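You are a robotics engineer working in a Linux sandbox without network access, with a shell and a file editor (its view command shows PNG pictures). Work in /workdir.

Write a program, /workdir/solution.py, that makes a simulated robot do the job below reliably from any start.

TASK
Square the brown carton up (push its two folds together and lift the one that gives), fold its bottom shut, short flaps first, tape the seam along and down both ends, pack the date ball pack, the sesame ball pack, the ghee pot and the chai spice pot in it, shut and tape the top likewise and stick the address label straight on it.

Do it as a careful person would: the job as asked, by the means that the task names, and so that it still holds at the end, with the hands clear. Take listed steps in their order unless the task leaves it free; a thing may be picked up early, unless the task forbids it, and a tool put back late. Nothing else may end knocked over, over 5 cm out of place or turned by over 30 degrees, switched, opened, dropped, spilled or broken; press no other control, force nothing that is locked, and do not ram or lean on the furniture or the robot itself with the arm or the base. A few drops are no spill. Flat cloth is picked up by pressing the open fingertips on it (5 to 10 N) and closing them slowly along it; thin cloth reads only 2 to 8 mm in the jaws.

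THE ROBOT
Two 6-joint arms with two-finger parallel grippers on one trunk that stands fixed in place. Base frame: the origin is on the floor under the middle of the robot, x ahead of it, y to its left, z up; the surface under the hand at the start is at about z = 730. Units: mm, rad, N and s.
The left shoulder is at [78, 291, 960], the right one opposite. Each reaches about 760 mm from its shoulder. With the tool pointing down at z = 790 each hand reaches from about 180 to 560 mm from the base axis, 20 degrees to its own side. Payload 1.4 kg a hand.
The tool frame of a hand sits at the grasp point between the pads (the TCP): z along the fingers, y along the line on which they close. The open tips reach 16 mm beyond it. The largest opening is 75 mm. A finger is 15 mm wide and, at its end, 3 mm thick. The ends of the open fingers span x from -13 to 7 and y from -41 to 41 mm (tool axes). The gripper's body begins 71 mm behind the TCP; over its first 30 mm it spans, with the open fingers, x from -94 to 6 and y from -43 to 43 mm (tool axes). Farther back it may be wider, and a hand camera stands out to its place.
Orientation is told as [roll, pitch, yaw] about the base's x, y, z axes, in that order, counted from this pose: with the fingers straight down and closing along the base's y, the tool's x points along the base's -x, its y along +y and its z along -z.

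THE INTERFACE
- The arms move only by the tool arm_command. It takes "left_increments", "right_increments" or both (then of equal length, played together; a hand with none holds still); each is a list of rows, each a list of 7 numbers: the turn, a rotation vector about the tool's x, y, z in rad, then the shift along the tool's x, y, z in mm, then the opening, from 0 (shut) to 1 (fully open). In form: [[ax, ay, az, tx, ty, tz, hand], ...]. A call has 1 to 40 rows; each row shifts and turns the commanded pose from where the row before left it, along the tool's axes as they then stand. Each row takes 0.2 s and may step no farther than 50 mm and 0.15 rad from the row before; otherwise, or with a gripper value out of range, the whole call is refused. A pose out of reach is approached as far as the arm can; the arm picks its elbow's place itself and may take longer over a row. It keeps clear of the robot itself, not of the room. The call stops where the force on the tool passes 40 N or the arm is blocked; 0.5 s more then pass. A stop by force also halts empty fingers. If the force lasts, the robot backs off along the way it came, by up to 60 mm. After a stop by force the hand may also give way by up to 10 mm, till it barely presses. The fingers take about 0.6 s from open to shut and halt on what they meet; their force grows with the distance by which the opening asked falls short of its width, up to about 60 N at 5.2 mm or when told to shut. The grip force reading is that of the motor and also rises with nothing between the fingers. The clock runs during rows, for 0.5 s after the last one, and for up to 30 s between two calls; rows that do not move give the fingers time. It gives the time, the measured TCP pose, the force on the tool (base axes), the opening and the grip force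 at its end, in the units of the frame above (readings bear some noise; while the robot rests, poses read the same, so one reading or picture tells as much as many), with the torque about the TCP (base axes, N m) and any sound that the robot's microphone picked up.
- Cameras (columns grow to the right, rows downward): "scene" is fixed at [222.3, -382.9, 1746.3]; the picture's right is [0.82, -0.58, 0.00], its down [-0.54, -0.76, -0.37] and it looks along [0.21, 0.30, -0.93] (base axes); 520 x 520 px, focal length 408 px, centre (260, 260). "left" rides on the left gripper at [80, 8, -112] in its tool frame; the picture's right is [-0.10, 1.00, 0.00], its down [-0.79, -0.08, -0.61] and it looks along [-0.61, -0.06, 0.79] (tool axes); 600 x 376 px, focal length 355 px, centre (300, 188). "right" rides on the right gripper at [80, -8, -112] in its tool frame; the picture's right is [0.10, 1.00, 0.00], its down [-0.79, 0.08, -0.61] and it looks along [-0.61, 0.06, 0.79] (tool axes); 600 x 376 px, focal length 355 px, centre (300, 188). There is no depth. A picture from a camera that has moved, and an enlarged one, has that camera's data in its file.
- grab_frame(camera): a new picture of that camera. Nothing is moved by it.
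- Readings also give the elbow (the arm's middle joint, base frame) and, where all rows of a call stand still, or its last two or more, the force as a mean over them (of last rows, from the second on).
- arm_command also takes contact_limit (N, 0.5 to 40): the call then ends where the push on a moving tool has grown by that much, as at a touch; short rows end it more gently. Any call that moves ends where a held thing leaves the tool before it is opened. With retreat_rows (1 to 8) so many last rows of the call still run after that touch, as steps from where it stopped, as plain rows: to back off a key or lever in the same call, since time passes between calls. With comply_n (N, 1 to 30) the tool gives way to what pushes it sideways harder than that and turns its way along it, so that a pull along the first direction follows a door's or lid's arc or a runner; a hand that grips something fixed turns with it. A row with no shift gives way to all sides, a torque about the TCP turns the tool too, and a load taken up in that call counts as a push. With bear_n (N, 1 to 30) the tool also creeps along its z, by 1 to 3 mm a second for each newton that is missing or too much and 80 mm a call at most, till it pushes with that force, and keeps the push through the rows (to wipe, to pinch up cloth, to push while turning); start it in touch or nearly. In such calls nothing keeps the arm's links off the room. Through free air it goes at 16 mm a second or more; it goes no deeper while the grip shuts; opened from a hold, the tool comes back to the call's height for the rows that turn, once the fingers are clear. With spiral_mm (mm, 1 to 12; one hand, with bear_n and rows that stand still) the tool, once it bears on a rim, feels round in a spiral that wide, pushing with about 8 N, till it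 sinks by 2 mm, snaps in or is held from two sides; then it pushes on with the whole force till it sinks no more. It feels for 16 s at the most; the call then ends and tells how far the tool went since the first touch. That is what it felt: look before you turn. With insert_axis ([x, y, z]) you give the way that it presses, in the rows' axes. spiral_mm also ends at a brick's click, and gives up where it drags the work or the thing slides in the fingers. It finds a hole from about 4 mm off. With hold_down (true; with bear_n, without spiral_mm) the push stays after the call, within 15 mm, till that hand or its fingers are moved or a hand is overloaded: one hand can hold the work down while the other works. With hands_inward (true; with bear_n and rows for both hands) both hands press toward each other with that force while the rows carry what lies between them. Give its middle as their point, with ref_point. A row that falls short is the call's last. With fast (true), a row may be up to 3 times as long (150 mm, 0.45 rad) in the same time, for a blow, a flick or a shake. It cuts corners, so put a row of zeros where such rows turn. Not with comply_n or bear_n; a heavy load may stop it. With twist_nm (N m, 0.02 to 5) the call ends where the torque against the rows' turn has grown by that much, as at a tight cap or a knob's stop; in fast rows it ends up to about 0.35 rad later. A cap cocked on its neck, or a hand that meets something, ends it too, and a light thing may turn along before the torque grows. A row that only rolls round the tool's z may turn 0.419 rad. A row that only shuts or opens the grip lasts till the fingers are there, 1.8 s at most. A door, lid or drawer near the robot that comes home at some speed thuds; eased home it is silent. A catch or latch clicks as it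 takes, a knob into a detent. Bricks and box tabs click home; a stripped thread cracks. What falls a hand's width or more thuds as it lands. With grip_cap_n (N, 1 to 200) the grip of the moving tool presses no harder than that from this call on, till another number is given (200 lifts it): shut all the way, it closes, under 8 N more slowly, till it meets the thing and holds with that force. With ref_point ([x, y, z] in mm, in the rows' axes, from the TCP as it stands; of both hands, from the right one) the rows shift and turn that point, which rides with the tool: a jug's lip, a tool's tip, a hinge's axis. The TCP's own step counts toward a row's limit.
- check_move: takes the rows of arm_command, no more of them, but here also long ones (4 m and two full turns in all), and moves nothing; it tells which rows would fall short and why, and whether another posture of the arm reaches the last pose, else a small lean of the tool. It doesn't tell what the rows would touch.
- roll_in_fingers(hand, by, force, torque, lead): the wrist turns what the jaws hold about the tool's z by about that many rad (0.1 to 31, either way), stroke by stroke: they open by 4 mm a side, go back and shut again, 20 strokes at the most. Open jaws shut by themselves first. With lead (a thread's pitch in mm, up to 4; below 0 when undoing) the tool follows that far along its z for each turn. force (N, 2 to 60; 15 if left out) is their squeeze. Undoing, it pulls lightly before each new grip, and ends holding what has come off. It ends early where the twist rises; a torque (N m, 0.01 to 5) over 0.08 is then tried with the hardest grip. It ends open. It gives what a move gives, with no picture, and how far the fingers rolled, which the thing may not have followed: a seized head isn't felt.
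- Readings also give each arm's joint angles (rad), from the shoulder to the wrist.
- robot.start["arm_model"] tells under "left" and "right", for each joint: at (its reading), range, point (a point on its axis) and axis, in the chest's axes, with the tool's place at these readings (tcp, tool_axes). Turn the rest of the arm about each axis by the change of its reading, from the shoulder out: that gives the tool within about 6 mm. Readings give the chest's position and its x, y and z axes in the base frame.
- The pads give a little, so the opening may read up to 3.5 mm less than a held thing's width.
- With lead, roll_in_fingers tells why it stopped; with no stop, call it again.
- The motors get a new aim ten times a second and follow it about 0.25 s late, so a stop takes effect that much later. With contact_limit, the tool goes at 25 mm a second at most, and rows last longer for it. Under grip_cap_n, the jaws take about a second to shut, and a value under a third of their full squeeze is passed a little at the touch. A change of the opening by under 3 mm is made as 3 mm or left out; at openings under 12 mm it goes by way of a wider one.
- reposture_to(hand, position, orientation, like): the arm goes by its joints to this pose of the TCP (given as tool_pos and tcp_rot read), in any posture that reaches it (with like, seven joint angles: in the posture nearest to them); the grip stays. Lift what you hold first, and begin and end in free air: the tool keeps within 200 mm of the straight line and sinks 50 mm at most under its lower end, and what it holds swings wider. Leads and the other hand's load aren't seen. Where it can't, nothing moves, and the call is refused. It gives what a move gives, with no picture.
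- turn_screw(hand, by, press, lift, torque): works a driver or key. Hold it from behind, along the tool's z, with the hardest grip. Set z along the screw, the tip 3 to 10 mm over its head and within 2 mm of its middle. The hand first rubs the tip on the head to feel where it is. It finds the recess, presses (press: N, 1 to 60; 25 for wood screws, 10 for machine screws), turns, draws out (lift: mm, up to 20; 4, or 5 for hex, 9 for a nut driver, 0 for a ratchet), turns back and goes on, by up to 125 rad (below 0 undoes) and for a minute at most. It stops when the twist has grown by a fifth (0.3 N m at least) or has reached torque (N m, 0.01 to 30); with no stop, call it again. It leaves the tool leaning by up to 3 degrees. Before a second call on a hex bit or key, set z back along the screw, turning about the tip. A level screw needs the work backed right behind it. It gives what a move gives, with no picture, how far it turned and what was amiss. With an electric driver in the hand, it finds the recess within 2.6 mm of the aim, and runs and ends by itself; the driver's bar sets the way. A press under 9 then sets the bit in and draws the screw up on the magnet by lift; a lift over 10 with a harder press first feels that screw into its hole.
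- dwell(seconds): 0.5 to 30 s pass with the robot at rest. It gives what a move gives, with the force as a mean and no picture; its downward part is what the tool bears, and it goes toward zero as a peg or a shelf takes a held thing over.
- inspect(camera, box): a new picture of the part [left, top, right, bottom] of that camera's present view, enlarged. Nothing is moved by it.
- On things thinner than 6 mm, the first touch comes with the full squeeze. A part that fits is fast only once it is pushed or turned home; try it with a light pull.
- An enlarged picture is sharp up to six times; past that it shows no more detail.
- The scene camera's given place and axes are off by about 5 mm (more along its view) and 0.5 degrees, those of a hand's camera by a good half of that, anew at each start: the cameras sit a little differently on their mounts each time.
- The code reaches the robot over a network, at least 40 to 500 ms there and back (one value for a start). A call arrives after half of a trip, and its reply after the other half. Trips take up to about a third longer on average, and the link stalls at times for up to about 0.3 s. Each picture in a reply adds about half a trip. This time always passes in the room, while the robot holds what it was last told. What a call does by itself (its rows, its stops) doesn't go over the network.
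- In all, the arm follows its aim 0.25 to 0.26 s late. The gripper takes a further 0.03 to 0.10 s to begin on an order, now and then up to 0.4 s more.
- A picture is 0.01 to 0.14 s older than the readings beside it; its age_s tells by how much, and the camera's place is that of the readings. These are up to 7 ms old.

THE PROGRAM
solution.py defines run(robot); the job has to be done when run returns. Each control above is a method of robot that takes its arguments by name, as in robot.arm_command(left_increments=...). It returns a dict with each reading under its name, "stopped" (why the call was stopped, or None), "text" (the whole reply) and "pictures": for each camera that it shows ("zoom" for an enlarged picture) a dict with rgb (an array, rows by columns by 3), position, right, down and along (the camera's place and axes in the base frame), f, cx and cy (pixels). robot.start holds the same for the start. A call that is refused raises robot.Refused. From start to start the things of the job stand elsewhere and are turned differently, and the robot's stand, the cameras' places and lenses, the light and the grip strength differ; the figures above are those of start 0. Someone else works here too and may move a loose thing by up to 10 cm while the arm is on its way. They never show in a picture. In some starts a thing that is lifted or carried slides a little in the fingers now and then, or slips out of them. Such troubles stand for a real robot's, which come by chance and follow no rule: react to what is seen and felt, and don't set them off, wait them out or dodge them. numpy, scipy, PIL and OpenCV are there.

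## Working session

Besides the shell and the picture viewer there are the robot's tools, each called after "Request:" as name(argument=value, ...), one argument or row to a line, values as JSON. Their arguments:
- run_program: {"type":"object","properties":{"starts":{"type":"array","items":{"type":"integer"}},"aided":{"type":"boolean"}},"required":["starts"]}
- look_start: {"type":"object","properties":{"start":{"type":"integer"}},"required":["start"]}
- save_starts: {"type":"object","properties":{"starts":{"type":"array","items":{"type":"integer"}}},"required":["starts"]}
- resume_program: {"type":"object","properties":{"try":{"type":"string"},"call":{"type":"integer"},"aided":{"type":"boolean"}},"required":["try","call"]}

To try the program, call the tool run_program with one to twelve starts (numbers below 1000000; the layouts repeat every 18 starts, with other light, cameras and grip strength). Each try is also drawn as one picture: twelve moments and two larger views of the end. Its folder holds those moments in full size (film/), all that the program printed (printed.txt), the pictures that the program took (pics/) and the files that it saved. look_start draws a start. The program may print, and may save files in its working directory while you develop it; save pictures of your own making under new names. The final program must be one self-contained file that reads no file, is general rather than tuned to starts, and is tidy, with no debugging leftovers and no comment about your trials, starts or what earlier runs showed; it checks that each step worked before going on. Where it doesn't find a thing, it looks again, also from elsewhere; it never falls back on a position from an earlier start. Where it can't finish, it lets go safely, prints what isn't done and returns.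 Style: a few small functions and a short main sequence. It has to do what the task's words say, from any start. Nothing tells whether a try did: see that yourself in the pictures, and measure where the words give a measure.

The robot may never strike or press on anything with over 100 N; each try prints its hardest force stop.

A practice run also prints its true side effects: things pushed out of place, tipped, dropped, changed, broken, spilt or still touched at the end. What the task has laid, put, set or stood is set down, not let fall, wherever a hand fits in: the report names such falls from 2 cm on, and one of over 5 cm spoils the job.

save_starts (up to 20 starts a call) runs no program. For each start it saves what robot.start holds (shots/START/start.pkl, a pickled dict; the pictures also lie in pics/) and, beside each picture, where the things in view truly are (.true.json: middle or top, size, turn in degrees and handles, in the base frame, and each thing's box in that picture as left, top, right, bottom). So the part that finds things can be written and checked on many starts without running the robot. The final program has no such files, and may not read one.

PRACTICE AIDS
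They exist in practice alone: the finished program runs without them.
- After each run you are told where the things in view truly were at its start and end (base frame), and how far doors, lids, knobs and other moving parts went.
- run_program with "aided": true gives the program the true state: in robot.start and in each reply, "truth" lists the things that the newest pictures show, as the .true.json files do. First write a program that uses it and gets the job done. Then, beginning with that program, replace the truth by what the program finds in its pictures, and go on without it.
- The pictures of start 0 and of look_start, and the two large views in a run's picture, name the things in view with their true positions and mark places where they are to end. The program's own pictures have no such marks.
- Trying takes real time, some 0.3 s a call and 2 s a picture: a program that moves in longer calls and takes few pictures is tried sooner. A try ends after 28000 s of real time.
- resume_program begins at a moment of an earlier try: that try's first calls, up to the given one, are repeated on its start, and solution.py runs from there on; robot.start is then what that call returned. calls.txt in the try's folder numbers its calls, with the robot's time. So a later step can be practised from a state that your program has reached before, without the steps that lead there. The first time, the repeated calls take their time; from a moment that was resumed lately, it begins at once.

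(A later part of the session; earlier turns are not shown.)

```bash
cd /workdir; cat src/z_dev.py
```

```text
# ================================================================ development harness
import sys, types, pickle, time, traceback, glob, json
from PIL import Image
np.set_printoptions(precision=1, suppress=True, linewidth=200)
DRY, VERBOSE, MOST_TRIES = False, 1, 4
LOG = {'m': 9, 's': 999}
import builtins


def print(*a, loud=False):
    if DRY or loud: builtins.print(*a)
    if not DRY:
        with open('log.txt', 'a') as f: builtins.print(*a, file=f)


class Proxy:
    def __init__(s, robot):
        s.robot, s.start, s.n, s.Refused, s.truth, s.last = robot, robot.start, 0, robot.Refused, robot.start.get('truth'), robot.start
        s.known = {t['name']: t for t in s.truth or []}

    def __getattr__(s, name):
        def call(**k):
            r = getattr(s.robot, name)(**k); s.n += 1
            if r.get('pictures'):
                s.truth = r.get('truth'); s.known.update({t['name']: t for t in s.truth or []})
            if name == 'arm_command':
                s.last = r
                for l in r['text'].split('\n'):
                    if l and not l.startswith(('clock', 'left_', 'right_', 'chest', 'left joints', 'right joints', 'stops so far')) and not re.fullmatch('heard: [ripsna, ]*', l.strip()):
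                        print('  !!', s.n, l[:150])
            return r
        return call


def register():
    m = types.ModuleType('sol'); m.__dict__.update(globals()); sys.modules['sol'] = m
    mine = Bot.__module__
    for v in list(globals().values()):
        if isinstance(v, type) and v.__module__ == mine: v.__module__ = 'sol'


def keep(bot, k):
    d = {k: v for k, v in bot.__dict__.items() if k not in ('robot', 'views')}
    pickle.dump((d, bot.robot.n, int(str(k).split('_')[0])), open(f'ck{k}.pkl', 'wb'))


def restore(robot, f):
    bot = Bot.__new__(Bot); d, n, k = pickle.load(open('/workdir/runs/' + f, 'rb'))
    bot.__dict__.update(d); bot.robot = Proxy(robot); bot.robot.n = n
    return bot, k


def told(R):
    z = R[:, 2]; return f'tilt {np.degrees(np.arccos(-z[2])):.0f} az {heading(z):.0f} yaw {np.degrees(Rotation.from_matrix(R @ DOWN).as_euler("xyz")[2]):.0f}'


def show(bot, *arms, tag=''):
    for a in arms:
        p, R = a.pose(); print('   ', bot.robot.n, tag, a.hand[0], p, 'e', p - a.goal[0], np.degrees(rotvec(R @ a.goal[1].T)), 'F', a.felt(), 'o', a.opening)


def report(arm, ways):
    for w in ways:
        print('   ', arm.hand[0], w['p'], told(w['R']), f"m {arm.margin(w['p'], w['R'], w.get('force', np.zeros(3))):.2f} s {arm.slack(**w):.0f}")


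def marked(bot, v):
    im = np.ascontiguousarray(v.picture['rgb']).copy()
    for a in bot.arms:
        tcp, R = a.tool()
        for s in (1, -1):
            P = tcp + np.array([(x, s * (a.opening / 2 + y), z) for x, y, z in ((5, 7, -8), (3, 3, 16), (-9, 3, 16), (-32, 7, -8))]) @ R.T
            if ((P - v.position) @ v.axes[:, 2]).min() > 20: cv2.polylines(im, [np.int32(v.project(P) * 16)], False, (0, 255, 255), 1, cv2.LINE_AA, 4)
    return im


def peek(bot, name=None, P=None, size=520):
    if DRY: return
    P = np.array(P if P is not None else bot.carton.centre + 30 * EZ if 'carton' in bot.things else (450, -150, 800), float)
    v = View(bot.scene, *bot.scene_camera(bot.scene)); (x, y), k = v.project(P), size / 2 * v.scale(P)
    p = bot.robot.inspect(camera='scene', box=[int(max(0, x - k)), int(max(0, y - k)), int(min(520, x + k)), int(min(520, y + k))])['pictures']['zoom']
    if name: Image.fromarray(marked(bot, View(p, *bot.scene_camera(p)))).save(name + '.png')
    state(bot, name or '')


def handpic(bot, arm, name):
    if not DRY: Image.fromarray(marked(bot, bot.hand_view(arm))).save(name + '.png')


def true_carton(bot):
    c = bot.carton; T = {t['name'][13:]: t for t in bot.robot.truth or [] if t['name'].startswith('brown carton')}
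    A, B, F = [], [], []
    for w, (kind, side) in dict(front=(1, -1), back=(1, 1), left=(0, -1), right=(0, 1)).items():
        for e, end in dict(bottom=-1, top=1).items():
            t = T.get(f'{w} {e} flap')
            if t: A.append(np.eye(3)[kind] * side * WALLS[kind] + end * HINGES[kind] * EZ); B.append(t['pivot']); F.append((A[-1], t['now']))
        t = T.get(f'{w} wall' if w != 'front' else '')
        if t: A.append(np.eye(3)[kind] * side * WALLS[kind]); B.append(t['centre'])
    if len(A) < 4 or np.linalg.svd(np.array(A) - np.mean(A, 0))[1][1] < 20: return
    A, B = np.array(A), np.array(B); best = None
    for m in (1, -1):
        R, res = Rotation.align_vectors(B - B.mean(0), (A - A.mean(0)) * [m, 1, 1])
        res += .01 * norm(B.mean(0) - R.apply(A.mean(0) * [m, 1, 1]) - c.centre)
        if best is None or res < best[0] - 1e-6: best = res, R.as_matrix(), m
    res, R, m = best; centre = B.mean(0) - R @ (A.mean(0) * [m, 1, 1])
    S = np.diag(np.sign(np.diag(R.T @ c.axes))); S[1, 1] = S[0, 0] * S[2, 2]; angles = {}
    for a, now in F:
        v = S @ (a * [m, 1, 1]); kind = int(v[1] != 0); angles[int(np.sign(v[2])), kind, int(np.sign(v[kind]))] = now
    return centre, R @ S, angles, T.get('left wall', T.get('right wall', {})).get('now')


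def state(bot, tag=''):
    if DRY or not bot.robot.truth or 'carton' not in bot.things: return
    if not isinstance(bot.carton, Carton):
        print('  T', bot.robot.n, tag, [(t['name'][13:17], t.get('now', (t.get('centre'), t.get('yaw')))) for t in bot.robot.truth if t['name'] in ('brown carton', 'brown carton left wall')]); return
    x = true_carton(bot)
    if not x: return
    centre, R, A, wall = x; c = bot.carton
    f = lambda e: ' '.join(f'{A[e, k, s]:.0f}' if (e, k, s) in A else '?' for k in (0, 1) for s in (1, -1))
    o = f'  T {bot.robot.n} {tag} c{np.round(centre).astype(int)} d{np.round((centre - c.centre) @ Rz(c.pose[3])).astype(int)} r{np.round(np.degrees(rotvec(R @ c.axes.T))).astype(int)} w{wall} up[{f(1)}] dn[{f(-1)}]'
    for t in bot.robot.truth:
        if t['name'].endswith(('pack', 'pot', 'address label')) and 'centre' in t:
            p = (np.array(t['centre']) - centre) @ R
            if abs(p[0]) < 130 and abs(p[1]) < 90 and abs(p[2]) < 100:
                o += f"\n       {t['name'][:5]} {np.round(p).astype(int)} y{round((t['yaw'] - heading(R[:, 0]) + 45) % 90 - 45)} t{t['tilt']}"
    print(o)


def wrap(name, owner=None):
    def deco(f):
        old = getattr(owner, name) if owner else globals()[name]
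        new = functools.wraps(old)(lambda *a, **k: f(old, *a, **k))
        setattr(owner, name, new) if owner else globals().__setitem__(name, new)
    return deco


@wrap('glance')
def _(old, bot, shapes, arms, reach, turn):
    if DRY:
        bot.things[shapes[0].name] = DRYPICK(shapes); bot.views = []; return True
    before = shapes[0].pose; LOG['fits'] = []; r = old(bot, shapes, arms, reach, turn)
    k = int(np.argmax([f[1] for f in LOG['fits']])); pose, score, sure = LOG['fits'][k]; thing = shapes[k]
    o = f'  see {bot.robot.n} {thing.name[:6]} sure {sure:.1f} {np.round(pose).astype(int)} moved {np.round(pose - before).astype(int)}'
    if len(shapes) > 1: o += f" best {k} {getattr(thing, 'angle', '')} of {[round(float(f[1])) for f in LOG['fits']]}"
    t = [t for t in bot.robot.known.values() if t['name'] in (thing.name, 'address ' + thing.name, 'order ' + thing.name) and 'centre' in t]
    if t and thing.name != 'leaflet': o += f" true-seen {np.round(t[0]['centre'] - pose[:3]).astype(int)} {(t[0]['yaw'] - pose[3] + 45) % 90 - 45:.0f}"
    if VERBOSE > 0 or not r: print(o + ('' if r else ' NOT FOUND'))
    if thing.name == 'carton' and VERBOSE > 0: state(bot)
    tiles = []
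    pickle.dump(([(cv2.imencode('.jpg', v.picture['rgb'], [1, 97])[1], {k: v.picture[k] for k in ('f', 'cx', 'cy')}, v.position, v.axes, v.gain, cv2.imencode('.png', v.free)[1]) for v in bot.views], thing, pose, bot.robot.truth), open(f'see{bot.robot.n}.pkl', 'wb'))
    for v in bot.views:
        im = np.ascontiguousarray(v.picture['rgb']).copy(); im[v.free == 0] //= 2
        for corners, _ in thing.faces:
            P = corners @ Rz(pose[3]).T + pose[:3]
            if ((P - v.position) @ v.axes[:, 2]).min() > 20: cv2.polylines(im, [np.int32(v.project(P) * 16)], True, (0, 255, 0), 1, cv2.LINE_AA, 4)
        tiles.append(cv2.resize(im, (int(im.shape[1] * 400 / im.shape[0]), 400), interpolation=cv2.INTER_AREA))
    Image.fromarray(np.hstack(tiles)).save(f"fit{bot.robot.n}.jpg", quality=88)
    return r


def DRYPICK(shapes):
    return shapes[-2] if isinstance(shapes[0], Tube) and len(shapes) > 1 else shapes[0]


@wrap('fit')
def _(old, views, thing, reach, turn):
    if DRY: return thing.pose, -abs(thing.angle - 88), 2
    LOG.setdefault('fits', []).append(old(views, thing, reach, turn))
    return LOG['fits'][-1]


@wrap('adjust')
def _(old, bot, prints, matches):
    r = old(bot, prints, matches); print('  cal', [len(m) for m in matches.values()], f'rms {r:.2f}')
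    for a in bot.arms: print('     ', np.degrees(a.errors[:6]), a.errors[6:9], np.degrees(a.errors[9:11]))
    return r


@wrap('move', Bot)
def _(old, bot, plans, *a, **k):
    for arm, ways in plans.items():
        for w in ways:
            if 'R' in w and 'p' in w:
                m = float(arm.margin(w['p'], w['R'], w.get('force', arm.force) * np.ones(3)))
                if m < LOG['m']: LOG['m'], LOG['mw'] = m, arm.hand[0] + str(np.round(w['p']).astype(int))
                if 'boxes' in w:
                    s = float(arm.slack(**dict(w, force=w.get('force', arm.force) * np.ones(3))))
                    if s < LOG['s']: LOG['s'], LOG['sw'] = s, arm.hand[0] + str(np.round(w['p']).astype(int))
    r = old(bot, plans, *a, **k)
    if VERBOSE > 1: show(bot, *plans)
    return r


@wrap('route')
def _(old, arm, p, R, boxes, others):
    ways = old(arm, p, R, boxes, others); at, turn = (np.array([w[k] for w in ways]) for k in 'pR'); balls = arm.balls(at, turn)
    g = np.minimum(gaps(balls, boxes).min(-1), gaps(balls, (), others).min(-1) + 25)[:-1]
    if len(g) and g.min() < LOG.get('g', 999): LOG['g'], LOG['gw'] = g.min(), arm.hand[0] + str(np.round(at[g.argmin()]).astype(int))
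    return ways


class Halt(Exception):
    pass


def steps(robot, first=0, last=99, ck=None, pics=True, before=None):
    register()
    bot, first = restore(robot, ck) if ck else (Bot(Proxy(robot)), first)
    LOG['n'] = lambda: bot
    if before: before(bot)
    for k, (name, step) in list(enumerate(STEPS))[first:last + 1]:
        keep(bot, k); LOG.update(m=9, s=999, g=999, mw='', sw='', gw=''); t, n = time.process_time(), bot.robot.n

        def logged(bot):
            if bot.tries: keep(bot, f'{k}_{bot.tries}')
            try:
                step(bot)
            except Failed as e:
                print(f'  FAILED #{k} @{bot.robot.n}', e, [f'{f.name}:{f.lineno}' for f in traceback.extract_tb(e.__traceback__) if f.name not in ('<lambda>', '_')][1:], loud=True)
                show(bot, *bot.arms); peek(bot, f'f{bot.robot.n}')
                if bot.tries >= MOST_TRIES - 1: raise Halt
                raise
        try:
            ok = attempt(bot, name, logged)
        except Halt:
            ok = False
        except Exception:
            print(traceback.format_exc()[-700:], loud=True); ok = False
        flag = '<<<' if LOG['m'] < .03 or LOG['s'] < -6 or LOG['g'] < 3 else ''
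        if VERBOSE >= 0 or flag or not ok:
            print(f"#{k} {name} @{n} t{bot.robot.last.get('clock', 0):.0f} cpu {time.process_time() - t:.0f} m {LOG['m']:.2f}{LOG['mw'] * int(LOG['m'] < .06)} s {LOG['s']:.0f}{LOG['sw'] * int(LOG['s'] < 0)} g {LOG['g']:.0f}{LOG['gw'] * int(LOG['g'] < 10)} {flag}",
                  *([f'rips {bot.heard.count("rip")} snaps {bot.heard.count("snap")}'] if name.startswith('tape') else []))
        if pics and ok and k != 4: peek(bot, f's{k}')
        if not ok: break
    else:
        keep(bot, k + 1); print('END', k + 1, '@', bot.robot.n, loud=True)
    return bot


@wrap('read_flaps')
def _(old, bot, kind, *angles):
    if DRY:
        bot.park(); return {s: bot.carton.angles[1, kind, s] for s in (1, -1)}
    r = old(bot, kind, *angles); print('  flaps', kind, r); return r


@wrap('find_label')
def _(old, bot):
    r = old(bot); print('  label turn', round(r, 1)); return r


@wrap('heed', Bot)
def _(old, bot, reply, moved):
    r = old(bot, reply, moved); h = re.findall(r'\b(rip|snap)\b', reply['text'])
    if h and not DRY:
        c = bot.carton; p = (bot.right.pose()[0] - c.centre) @ c.axes - HALF_HEIGHT * EZ
        LOG['tape'] = LOG.get('tape', '') + f" {''.join(x[0] for x in h).upper()}{p[0]:.0f},{p[2]:.0f}"
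    return r


@wrap('heed', Bot)
def _(old, bot, reply, moved):
    rows = []
    for a in bot.arms:
        q = np.delete(reply[a.hand + '_joint angles'], 2); d = solve(a.side, *a.command) - q; p = a.command[0] - reply[a.hand + '_tool_pos']
        if (norm(d) > .15 or reply['stopped']) and not DRY:
            with open('blk.txt', 'a') as f: builtins.print(bot.robot.n, a.hand[0], int(a in moved), int('blocked' in (reply['stopped'] or '')), *np.round(d, 3), *np.round(p), file=f)
    return old(bot, reply, moved)


@wrap('set_down')
def _(old, *a):
    if LOG.get('tape'): print('  tape', LOG.pop('tape'))
    return old(*a)
```

```bash
cd /workdir; cat src/a_core.py src/d_bot.py
```

```text
"""Square up, tape, pack, seal and label a carton with two arms. Units: mm, N, degrees unless noted."""
import contextlib
import functools
import itertools
import re

import cv2
import numpy as np
from scipy.optimize import least_squares
from scipy.sparse.csgraph import dijkstra
from scipy.spatial import KDTree
from scipy.spatial.distance import cdist
from scipy.spatial.transform import Rotation


class Failed(Exception):
    """A step did not work out."""


# ---------------------------------------------------------------- geometry

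EX, EY, EZ = np.eye(3)
DOWN = np.diag([-1., 1., -1.])
norm = np.linalg.norm


def dot(a, b):
    return (a * b).sum(-1)


def unit(v):
    return v / norm(v, axis=-1, keepdims=True)


def rot(vector):
    return Rotation.from_rotvec(vector).as_matrix()


def rotvec(R):
    return Rotation.from_matrix(R).as_rotvec()


def Rx(angle):
    return rot(np.multiply.outer(np.radians(angle), EX))


def Ry(angle):
    return rot(np.multiply.outer(np.radians(angle), EY))


def Rz(angle):
    return rot(np.multiply.outer(np.radians(angle), EZ))


def arc(angle, a, b):
    """The direction that lies `angle` from a toward b."""
    return np.cos(np.radians(angle)) * a + np.sin(np.radians(angle)) * b


def heading(v):
    return np.degrees(np.arctan2(v[1], v[0]))


def frame(x, z):
    return np.column_stack([x, np.cross(z, x), z])


def grid(*values):
    """Every combination, as one array for each list of values."""
    return np.array(list(itertools.product(*values)), float).T


def box(centre, size, R=np.eye(3)):
    return np.array(centre, float), np.array(size, float) / 2, R


def camera_axes(picture):
    return np.column_stack([picture['right'], picture['down'], picture['along']])


def gaps(balls, boxes, others=()):
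    """Distance of each ball (x, y, z, radius) from the nearest box or other ball."""
    points = balls[..., :3].reshape(-1, 3).T.astype(np.float32)
    best = np.full(points.shape[1], 500, np.float32)
    for centre, half, R in boxes:
        out = abs(np.float32(R.T) @ points - np.float32(centre @ R)[:, None]) - np.float32(half)[:, None]
        best = np.minimum(best, np.sqrt((np.maximum(out, 0) ** 2).sum(0)) + np.minimum(out.max(0), 0))
    others = np.reshape(others, (-1, 4))
    for radius in np.unique(others[:, 3]):
        near = KDTree(others[others[:, 3] == radius, :3]).query(points.T, distance_upper_bound=radius + 110)[0]
        best = np.minimum(best, near - radius)
    return best.reshape(balls.shape[:-1]) - balls[..., 3]


# ---------------------------------------------------------------- arm model (joint angles in rad)

Q_LOW = np.array([-2.583, -1.535, .42, -1.535, .2, -2.059])
Q_HIGH = np.array([3.019, 2.059, 2.85, 1.535, 2.94, 2.059])
STIFFNESS = np.array([80, 80, 80, 10, 10, 10.])          # N m / rad of the joint servos
FRICTION = np.array([.4, .6, .6, .08, .05, .04])         # N m
FLEX = np.radians([.04, .04, .02, .4, .7, .7])           # per N m, unseen by the encoders
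BACKLASH = np.radians([0, 0, 0, .15, .15, 0])
MOST_TRIM = np.array([3, 4, 3, 1.2, 1.2, .6]) / STIFFNESS
TIP, KNUCKLE, CAMERA = np.array([[-3, 0, 16], [-44, 0, -166.3], [88, 0, -120]])      # in the tool frame


def shoulder(side):
    return np.array([60, 300 * side, 960.])


def chain(side, q):
    """Tool position and axes, and each joint's point and axis."""
    q0, q1, q2, q3, q4, q5 = np.degrees(np.moveaxis(q, -1, 0))[..., None]
    out = arc(-side * q0, EX, EY)
    across, up = np.cross(EZ, out), EZ + 0 * out
    fore, hand, swing = q1 + q2 - 90, q1 + q2 + q3 - 90, side * (q4 - 90)
    base = shoulder(side) + 0 * out
    elbow = base + 20 * out + 264 * arc(q1, up, out)
    wrist = elbow + 245 * arc(fore, out, -up) + 60 * arc(fore, up, out)
    ahead, above = arc(hand, out, -up), arc(hand, up, out)
    knuckle = wrist + 74 * ahead
    z = arc(swing, ahead, across)
    y = arc(-side * q5, arc(swing, across, -ahead), above)
    x = np.cross(y, z)
    return (knuckle + 166.3 * z + 44 * x, np.stack([x, y, z], -1),
            np.stack([base, base + 20 * out, elbow, wrist, knuckle, knuckle], -2),
            np.stack([-side * up, across, across, across, side * above, -side * z], -2))


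def solve(side, p, R):
    """Joint angles for tool poses."""
    x, z = R[..., 0], R[..., 2]
    knuckle = p + R @ KNUCKLE - shoulder(side)
    out = unit(knuckle * [1, 1, 0])
    pitch = np.arctan2(-z[..., 2], dot(z, out))
    r, h = dot(knuckle, out) - 20 - 74 * np.cos(pitch), knuckle[..., 2] + 74 * np.sin(pitch)
    span = np.hypot(r, h)
    q1 = np.arctan2(r, h) - np.arccos(np.clip((264 ** 2 + span ** 2 - 245 ** 2 - 60 ** 2) / (528 * span), -1, 1))
    fore = np.arctan2(264 * np.cos(q1) - h, r - 264 * np.sin(q1)) + np.arctan2(60, 245)
    level = -arc(np.degrees(pitch)[..., None], EZ, out)
    return np.stack([-side * np.arctan2(out[..., 1], out[..., 0]), q1, fore - q1 + np.pi / 2, pitch - fore,
                     np.pi / 2 + side * np.arcsin(np.clip(dot(z, np.cross(EZ, out)), -1, 1)),
                     -side * np.arctan2(dot(np.cross(level, x), z), dot(level, x))], -1)


def torques(links, force, at):
    """Joint torques of a force that acts at a point of the tool."""
    p, R, points, axes = links
    return dot(np.cross((p + R @ at)[..., None, :] - points, np.asarray(force)[..., None, :]), axes) / 1000


def own_weight(links):
    _, R, points, axes = links
    middles = [*np.moveaxis(points[..., 1:, :] + points[..., [2, 3, 4, 5, 5], :], -2, 0) / 2]
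    middles[4] = middles[4] + 80 * R[..., 2]
    return sum(dot(np.cross(c[..., None, :] - points, -9.81e-3 * mass * EZ), axes) * (np.arange(6) <= k + 1)
               for k, (mass, c) in enumerate(zip((1.2, 1., .45, .4, .7), middles)))


def hand_balls(opening):
    """The gripper and its camera as balls in the tool frame."""
    finger = ((14, 2, -11), (6, 3, -19), (-4, 4, -28), (-16, 5, -39), (-30, 7, -52), (-46, 9, -72), (-60, 11, -94))
    return np.array([(x, s * (opening / 2 + r), z, r) for z, r, back in finger for s in (1, -1)
                     for x in np.linspace(5 - r, back + r, 2 - back // 36)]
                    + [(x, y, -85, 17) for x in (-80, -56, -32, -8) for y in (-29, 0, 29)]
                    + [(-44, 0, -120, 36), (-44, 0, -150, 36), (*CAMERA, 22)]
                    + [(x, 0, -125, 9) for x in (5, 25, 45, 62)], float)


def link_balls(side, q):
    _, _, points, axes = chain(side, q)
    shares = ((1, .25), (1, .6), (2, 0), (2, .25), (2, .5), (2, .75), (3, 0), (3, .5), (4, 0))
    motor = points[..., 4, :] + 30 * side * axes[..., 4, :]
    centres = np.stack([(1 - k) * points[..., i, :] + k * points[..., i + 1, :] for i, k in shares] + [motor], -2)
    return np.concatenate([centres, np.full(centres.shape[:-1] + (1,), 44.)], -1)


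class Arm:
    """One arm. `goal` is the true pose wanted of its working `point`, which is to push with `force`."""

    def __init__(self, hand, reply):
        self.hand, self.side = hand, 1 if hand == 'left' else -1
        self.errors = np.zeros(17)                       # joint offsets, base shift and tilt, camera shift and turn
        self.point, self.grip = TIP, 1.
        self.empty()
        self.read(reply)
        self.restart()
        (p, R), picture = self.reading, reply['pictures'][hand]
        self.mount = (picture['position'] - p) @ R, R.T @ camera_axes(picture)

    def read(self, reply):
        self.q = np.delete(reply[self.hand + '_joint angles'], 2)
        self.reading = (np.array(reply[self.hand + '_tool_pos'], float),
                        Rotation.from_euler('xyz', reply[self.hand + '_tcp_rot']).as_matrix() @ DOWN)
        self.opening = reply[self.hand + '_opening']

    def restart(self):
        """Go on from where the arm stands, as the robot does after a stop."""
        self.command, self.force, self.trim = self.reading, np.zeros(3), np.zeros(6)
        self.goal = self.pose()

    def hold(self, thing, at, turn):
        """Note that the TCP holds a thing at this point of it, with these axes."""
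        balls = thing.balls()
        self.load, self.grasp = thing, (at, turn)
        self.held = np.column_stack([(balls[:, :3] - at) @ turn, balls[:, 3]])
        self.mass, self.centre = thing.mass, (thing.heavy - at) @ turn

    def empty(self):
        self.load, self.held, self.mass, self.centre = None, np.zeros((0, 4)), 0, np.zeros(3)

    def strain(self, links, force):
        return torques(links, -9.81 * self.mass * EZ, self.centre) - torques(links, force, self.point)

    def bend(self, q, force):
        links = chain(self.side, q)
        load = own_weight(links) + self.strain(links, force)
        return self.errors[:6] + FLEX * load + BACKLASH * np.tanh(load / .1)

    def tool(self, q=None):
        """The true tool pose at these joint readings."""
        q = self.q if q is None else q
        p, R = chain(self.side, q + self.bend(q, self.force))[:2]
        tilt, base = rot([*self.errors[9:11], 0]), shoulder(self.side)
        return (p - base) @ tilt.T + base + self.errors[6:9], tilt @ R

    def camera(self, tcp, R):
        return tcp + R @ (self.mount[0] + self.errors[11:14]), R @ rot(self.errors[14:]) @ self.mount[1]

    def pose(self):
        p, R = self.tool()
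        return p + R @ self.point, R

    def correct(self, bear=np.zeros(3)):
        """Trim the command by what the point misses of its goal, except the way it bears on something."""
        miss = self.goal[0] - self.pose()[0]
        rest = (miss @ bear) * bear
        trim = self.trim + .7 * (self.motors(self.goal[0] - rest, self.goal[1], self.force)[0] - self.q)
        self.trim = trim / max(1, abs(trim / MOST_TRIM).max())
        return norm(miss - rest)

    def use(self, point):
        """Work with another point of the tool."""
        p, R = self.goal
        self.goal, self.point = (p + R @ (np.array(point) - self.point), R), np.array(point, float)

    def motors(self, p, R, force):
        """Joint readings at a true pose of the working point, and the command that holds it there."""
        tilt, base = rot([*self.errors[9:11], 0]), shoulder(self.side)
        q = solve(self.side, (p - R @ self.point - base - self.errors[6:9]) @ tilt + base, tilt.T @ R)
        seen = q - self.bend(q, force)
        return seen, seen - self.strain(chain(self.side, q), force) / STIFFNESS

    def aim(self, p, R, force):
        command = self.motors(p, R, force)[1] + self.trim
        return chain(self.side, np.clip(command, Q_LOW + .004, Q_HIGH - .004))[:2]

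    def effort(self, *ways):
        """The servos' torques beyond the load, and those of a newton along each of these ways; in units of joint friction."""
        links = chain(self.side, self.q)
        torque = STIFFNESS * (solve(self.side, *self.command) - self.q) + self.strain(links, np.zeros(3))
        return np.column_stack([torque, *(torques(links, way, self.point) for way in ways)]) / FRICTION[:, None]

    def felt(self):
        """The force that the working point exerts."""
        effort = self.effort(EX, EY, EZ)
        return np.linalg.lstsq(effort[:, 1:], effort[:, 0], rcond=None)[0]

    def margin(self, p, R, force=np.zeros(3)):
        """How far (rad) poses are from the arm's limits."""
        both = np.stack(self.motors(p, R, force))
        off_shoulder = [norm((p + R @ (part - self.point) - shoulder(self.side))[..., :2], axis=-1) / 200 - .6 for part in (KNUCKLE, CAMERA)]
        stretch = 1.1 * (both[..., 2].min(0) - .24) ** 2 - .035
        return np.min([np.minimum(both - Q_LOW, Q_HIGH - both).min((0, -1)), *off_shoulder, stretch], 0)

    def shape(self, grip=None):
        return np.vstack([hand_balls(75 * (self.grip if grip is None else grip)), self.held])

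    def balls(self, p, R, grip=None):
        """The arm with its load, at poses of the working point."""
        shape, tcp = self.shape(grip), p - R @ self.point
        hand = tcp[..., None, :] + shape[:, :3] @ np.swapaxes(R, -1, -2)
        hand = np.concatenate([hand, np.broadcast_to(shape[:, 3:], hand.shape[:-1] + (1,))], -1)
        return np.concatenate([hand, link_balls(self.side, solve(self.side, tcp, R))], -2)

    def room(self, p, R, force, grip=None):
        """The arm where it is, and where its command lies as it pushes; the robot guards the latter."""
        tcp, turn = chain(self.side, solve(self.side, p - R @ self.point, R) - np.subtract(*self.motors(p, R, force)))[:2]
        return np.concatenate([self.balls(p, R, grip), self.balls(tcp + turn @ self.point, turn, grip)], -2)

    def slack(self, R, p, boxes, force=np.zeros(3), others=(), grip=None, **_):
        """Clearance beyond a safety distance that shrinks to a touch at the working point."""
        reach = norm(self.shape(grip)[:, :3] - self.point, axis=1)
        wanted = np.append(np.clip(.2 * reach - 9, -9, 10), [15] * 10)
        slack = (gaps(self.balls(p, R, grip), boxes) - wanted).min(-1)
        return np.minimum(slack, gaps(self.room(p, R, force, grip), (), others).min(-1) - 22) if len(others) else slack


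# ---------------------------------------------------------------- planning

TURNS = np.array([Rz(way) @ Ry(-tilt) @ Rz(yaw - way) @ DOWN for tilt in range(0, 78, 7) for yaw in range(-180, 180, 15)
                  for way in np.linspace(0, 360, int(tilt * .55) + 1, endpoint=False)])


def risk(margin, slack):
    return 1000 * np.maximum(.02 - margin, 0) + 80 * np.maximum(.12 - margin, 0) + 3 * np.maximum(.3 - margin, 0) \
        + np.maximum(-slack, 0) + np.maximum(10 - slack, 0) / 10


def apart(A, B):
    """Angles (rad) between all rotations of two sets."""
    return np.arccos(np.clip((np.float32(A.reshape(-1, 9) @ B.reshape(-1, 9).T) - 1) / 2, -1, 1))


def orient(arm, ways, turns=TURNS, steady=3.):
    """Give each waypoint (p, force, grip, boxes, others) the tool axes that keep clear and within reach.

    A waypoint may bring its own `turns`, with a `p` and a `cost` for each, and the `axes` in which the tool
    is to stay steady. Returns the cost of the choice."""
    total, layers = None, []
    for way in ways:
        Rs, force = way.get('turns', turns), way.get('force', np.zeros(3))
        ps = np.broadcast_to(way['p'], (len(Rs), 3))
        margin, cost = arm.margin(ps, Rs, force), np.broadcast_to(way.get('cost', 0), len(Rs))
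        fit = np.argsort(-margin)[:max(20, (margin > .03).sum())]
        ps, Rs = ps[fit], Rs[fit]
        cost = cost[fit] + risk(margin[fit], arm.slack(**dict(way, p=ps, R=Rs)))
        cost = cost + norm(np.subtract(*arm.motors(ps, Rs, force)), axis=-1) * 3
        best = np.argsort(cost)[:900]
        ps, Rs, cost, links = ps[best], Rs[best], cost[best], None
        local = way.get('axes', np.eye(3)).T @ Rs
        if layers:
            turn = apart(local, before)
            swerve = cdist(ps - way['p'].reshape(-1, 3).mean(0), layers[-1][0] - middle) / 100
            steps = total + steady * (turn + 4 * turn ** 2 + swerve + 4 * swerve ** 2)
            links, cost = steps.argmin(1), cost + steps.min(1)
        total, middle, before = cost, way['p'].reshape(-1, 3).mean(0), local
        layers.append((ps, Rs, links))
    i = total.argmin()
    for way, (ps, Rs, links) in zip(ways[::-1], layers[::-1]):
        way['p'], way['R'], i = ps[i], Rs[i], None if links is None else links[i]
    return total.min()


def route(arm, p, R, boxes, others):
    """Waypoints to a pose, straight in joint space between detours that keep clear of everything."""
    poses = [arm.goal, (p, R)]
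    for at, turn in poses[:2]:
        back, home = -turn[:, 2], unit((shoulder(arm.side) - at) * [1, 1, 0])
        poses += [(at + d * v, turn) for d in (40, 90, 160) for v in (EZ, back, EZ + home, back + EZ)]
    poses += [(shoulder(arm.side) + Rz(way) @ [r, 0, z], Rz(way) @ Ry(-tilt) @ Rz(roll) @ DOWN)
              for way in range(-60, 61, 20) for r, z, tilt in ((330, 0, 20), (420, 130, 55)) for roll in (-70, 0, 70)]
    at, turn = map(np.array, zip(*poses))
    nodes = solve(arm.side, at - turn @ arm.point, turn)[(arm.margin(at, turn) > .03) | (np.arange(len(at)) < 2)]
    length = norm((nodes[:, None] - nodes) * [500, 400, 300, 250, 200, 130], axis=-1)
    cost, legs = length + 40, {}
    for _ in range(250):
        before, path = dijkstra(cost, indices=0, return_predecessors=True)[1], [1]
        while path[0]:
            path.insert(0, before[path[0]])
        unknown = [leg for leg in zip(path, path[1:]) if leg not in legs]
        for i, j in unknown:
            tcp, turn = chain(arm.side, np.linspace(nodes[i], nodes[j], int(length[i, j] / 14) + 2)[1:])[:2]
            at = tcp + turn @ arm.point
            balls = arm.balls(at, turn)
            gap = np.minimum(gaps(balls, boxes).min(-1), gaps(balls, (), others).min(-1))
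            cost[i, j] += (np.maximum(28 - gap, 0) ** 2 / 6 + 300 * np.maximum(5 - gap, 0)
                           + 3000 * np.maximum(-arm.margin(at, turn), 0)).sum()
            legs[i, j] = [dict(p=a, R=b) for a, b in zip(at[::-3], turn[::-3])][::-1]
        if not unknown:
            break
    return [way for leg in zip(path, path[1:]) for way in legs[leg]]


# ---------------------------------------------------------------- motion

class Bot:
    """Both arms, the cameras, and what is known of the room."""

    def __init__(self, robot):
        self.robot, self.scene, self.scene_error = robot, robot.start['pictures']['scene'], np.zeros(6)
        self.arms = self.left, self.right = Arm('left', robot.start), Arm('right', robot.start)
        self.room = {'table': box((500, 0, TABLE - 100), (900, 2000, 200)), 'stand': box((0, 0, 790), (320, 920, 200)),
                     'wall': box((500, max(440, self.left.goal[0][1] + 60) + 100, 1000), (1500, 200, 1000))}
        self.gains = {camera: white_balance(picture) for camera, picture in robot.start['pictures'].items()}
        self.things, self.heard, self.tries = {}, [], 0

    @property
    def carton(self):
        return self.things['carton']

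    def boxes(self, *but):
        return [b for name, b in self.room.items() if name not in but] \
            + [b for name, thing in self.things.items() if name not in but for b in thing.boxes()]

    def other(self, arm):
        other = self.right if arm is self.left else self.left
        return other.room(*other.goal, other.force)

    def move(self, plans, step=25, **options):
        """Play waypoints (p, R, force, grip; what is left out stays) on one or both arms. False if stopped."""
        rows = {arm: [] for arm in plans}
        if not plans:
            return True
        for ways in zip(*plans.values()):
            ends = [(way.get('p', arm.goal[0]), way.get('R', arm.goal[1]), way.get('force', arm.force) * np.ones(3))
                    for arm, way in zip(plans, ways)]
            count = max(row_count(arm, end, step) for arm, end in zip(plans, ends))
            for arm, way, end in zip(plans, ways, ends):
                arm.grip = way.get('grip', arm.grip)
                rows[arm] += make_rows(arm, end, count)
            for arm in plans:
                rows[arm] += [[0] * 6 + [arm.grip]] * (max(map(len, rows.values())) - len(rows[arm]))
        for i in range(0, len(rows[arm]), 40):
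            try:
                reply = self.robot.arm_command(**{arm.hand + '_increments': rows[arm][i:i + 40] for arm in plans}, **options)
            except self.robot.Refused as refusal:
                for arm in plans:
                    arm.restart()
                raise Failed(refusal)
            if not self.heed(reply, plans):
                return False
        return True

    def heed(self, reply, moved):
        """Take in a reply. A stop resets the commands of both arms, so one that only held still takes its load up again."""
        self.heard += re.findall(r'\b(rip|snap)\b', reply['text'])
        short = reply['stopped'] or 'out of reach' in reply['text']
        for arm in self.arms:
            arm.read(reply)
            if short and arm in moved:
                arm.restart()
            elif reply['stopped']:
                arm.command = arm.reading
        for arm in self.arms:
            if arm.load and (arm.opening < 10 or arm in moved and 'left the tool' in reply['text']):
                raise Failed(f'the {self.note_release(arm).name} has slipped from the fingers')
            if arm.load and reply['stopped'] and arm not in moved:
                self.go(arm)
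        return not short

    def note_release(self, arm):
        """What the hand held now lies under it."""
        thing, (at, turn), (tcp, R) = arm.load, arm.grasp, arm.tool()
        axes = R @ turn.T
        thing.pose = np.r_[(tcp - axes @ at)[:2], thing.pose[2], heading(axes[:, 0])]
        self.things[thing.name] = thing
        arm.empty()
        return thing

    def go(self, arm, step=25, **way):
        return self.move({arm: [way]}, step)

    def jaws(self, arm, opening, force=200):
        """Open or shut, and wait till the fingers stand still."""
        for _ in range(6):
            before = arm.opening
            self.move({arm: [dict(grip=opening / 75), {}]}, grip_cap_n=force)
            if abs(arm.opening - before) < .6:
                break

    def settle(self, *arms, times=2):
        """Work off what the soft joints lag behind their goal."""
        for _ in range(times):
            for arm in arms:
                arm.correct()
            self.move({arm: [{}] for arm in arms})

    def follow(self, plans, within=3.5, step=8):
        """Go through waypoints one at a time, making up for the load."""
        for ways in zip(*plans.values()):
            for _ in range(4):
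                moved = self.move({arm: [way] for arm, way in zip(plans, ways)}, step)
                lag = max([arm.correct(way.get('bear', np.zeros(3))) for arm, way in zip(plans, ways)]) if moved else np.inf
                if lag < within:
                    break
            if lag > 28:
                raise Failed('a hand is held up')

    def relax(self, *arms):
        for arm in arms:
            arm.trim = np.zeros(6)
        self.move({arm: [dict(force=0)] for arm in arms}, 12)

    def travel(self, arm, p, R, grip=None):
        """Go through free air, around everything known."""
        arm.trim, arm.force = np.zeros(6), np.zeros(3)
        arm.grip = arm.grip if grip is None else grip
        for berth in (25, 60, 100):
            if self.move({arm: route(arm, p, R, self.boxes(), self.other(arm) + [0, 0, 0, berth])}, 40):
                return
        raise Failed(f'the {arm.hand} arm is held up')

    def start(self, plans):
        """Bring each arm to the first of its waypoints."""
        for arm, (way, *_) in plans.items():
            self.travel(arm, way['p'], way['R'], way.get('grip'))
        self.settle(*plans)

    def park(self, *arms):
        """Swing outward, clear of the table and of the scene camera's view."""
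        for arm in arms or self.arms:
            arm.use(TIP)
            turn = Rz(6 if arm.side > 0 else -112)
            p = shoulder(arm.side) + turn @ [245, 0, 10]
            if norm(p - arm.goal[0]) > 10:
                self.travel(arm, p, turn @ DOWN)

    def scene_camera(self, picture):
        return picture['position'] + self.scene_error[:3], rot(self.scene_error[3:]) @ camera_axes(picture)

    def balls(self):
        return np.vstack([arm.balls(*arm.pose(), arm.opening / 75) for arm in self.arms])

    def hand_view(self, arm):
        picture = self.robot.grab_frame(camera=arm.hand)['pictures'][arm.hand]
        return View(picture, *arm.camera(*arm.tool()), self.gains[arm.hand], self.balls())

    def scene_view(self, points, around=0, covered=()):
        """The part of the scene camera's view that holds these points and so many mm around them."""
        whole = View(self.scene, *self.scene_camera(self.scene))
        pixels, size = whole.project(points), len(whole.free)
        side = np.clip(np.ptp(pixels, axis=0).max() + 2 * around * whole.scale(points.mean(0)), size / 6, size)
        corner = np.clip((pixels.min(0) + pixels.max(0) - side) / 2, 0, size - side)
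        picture = self.robot.inspect(camera='scene', box=np.int32([*corner, *(corner + side)]).tolist())['pictures']['zoom']
        return View(picture, *self.scene_camera(picture), self.gains['scene'], self.balls(), covered)


def row_count(arm, end, step):
    p, R = arm.aim(*end)
    return int(max(norm(p - arm.command[0]) / step, norm(end[0] - arm.goal[0]) / step,
                   norm(rotvec(arm.command[1].T @ R)) / .12)) + 1


def make_rows(arm, end, count):
    """Increments that take the arm evenly from its goal and force to new ones."""
    (p0, R0), f0, (p1, R1, f1) = arm.goal, arm.force, end
    aim = arm.aim(p0, R0, f0)
    shift, turn, rows = arm.command[0] - aim[0], rotvec(arm.command[1] @ aim[1].T), []
    for k in np.arange(1, count + 1) / count:
        p, R = arm.aim(p0 + k * (p1 - p0), R0 @ rot(k * rotvec(R0.T @ R1)), f0 + k * (f1 - f0))
        p, R = p + (1 - k) * shift, rot((1 - k) * turn) @ R
        last, axes = arm.command
        parts = int(max(norm(p - last) / 48, norm(rotvec(axes.T @ R)) / .145)) + 1
        part = rotvec(axes.T @ R) / parts
        rows += [[*part, *(axes @ rot(i * part)).T @ (p - last) / parts, arm.grip] for i in range(parts)]
        arm.command = p, R
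    arm.goal, arm.force = (p1, R1), f1
    return np.array(rows).tolist()
```

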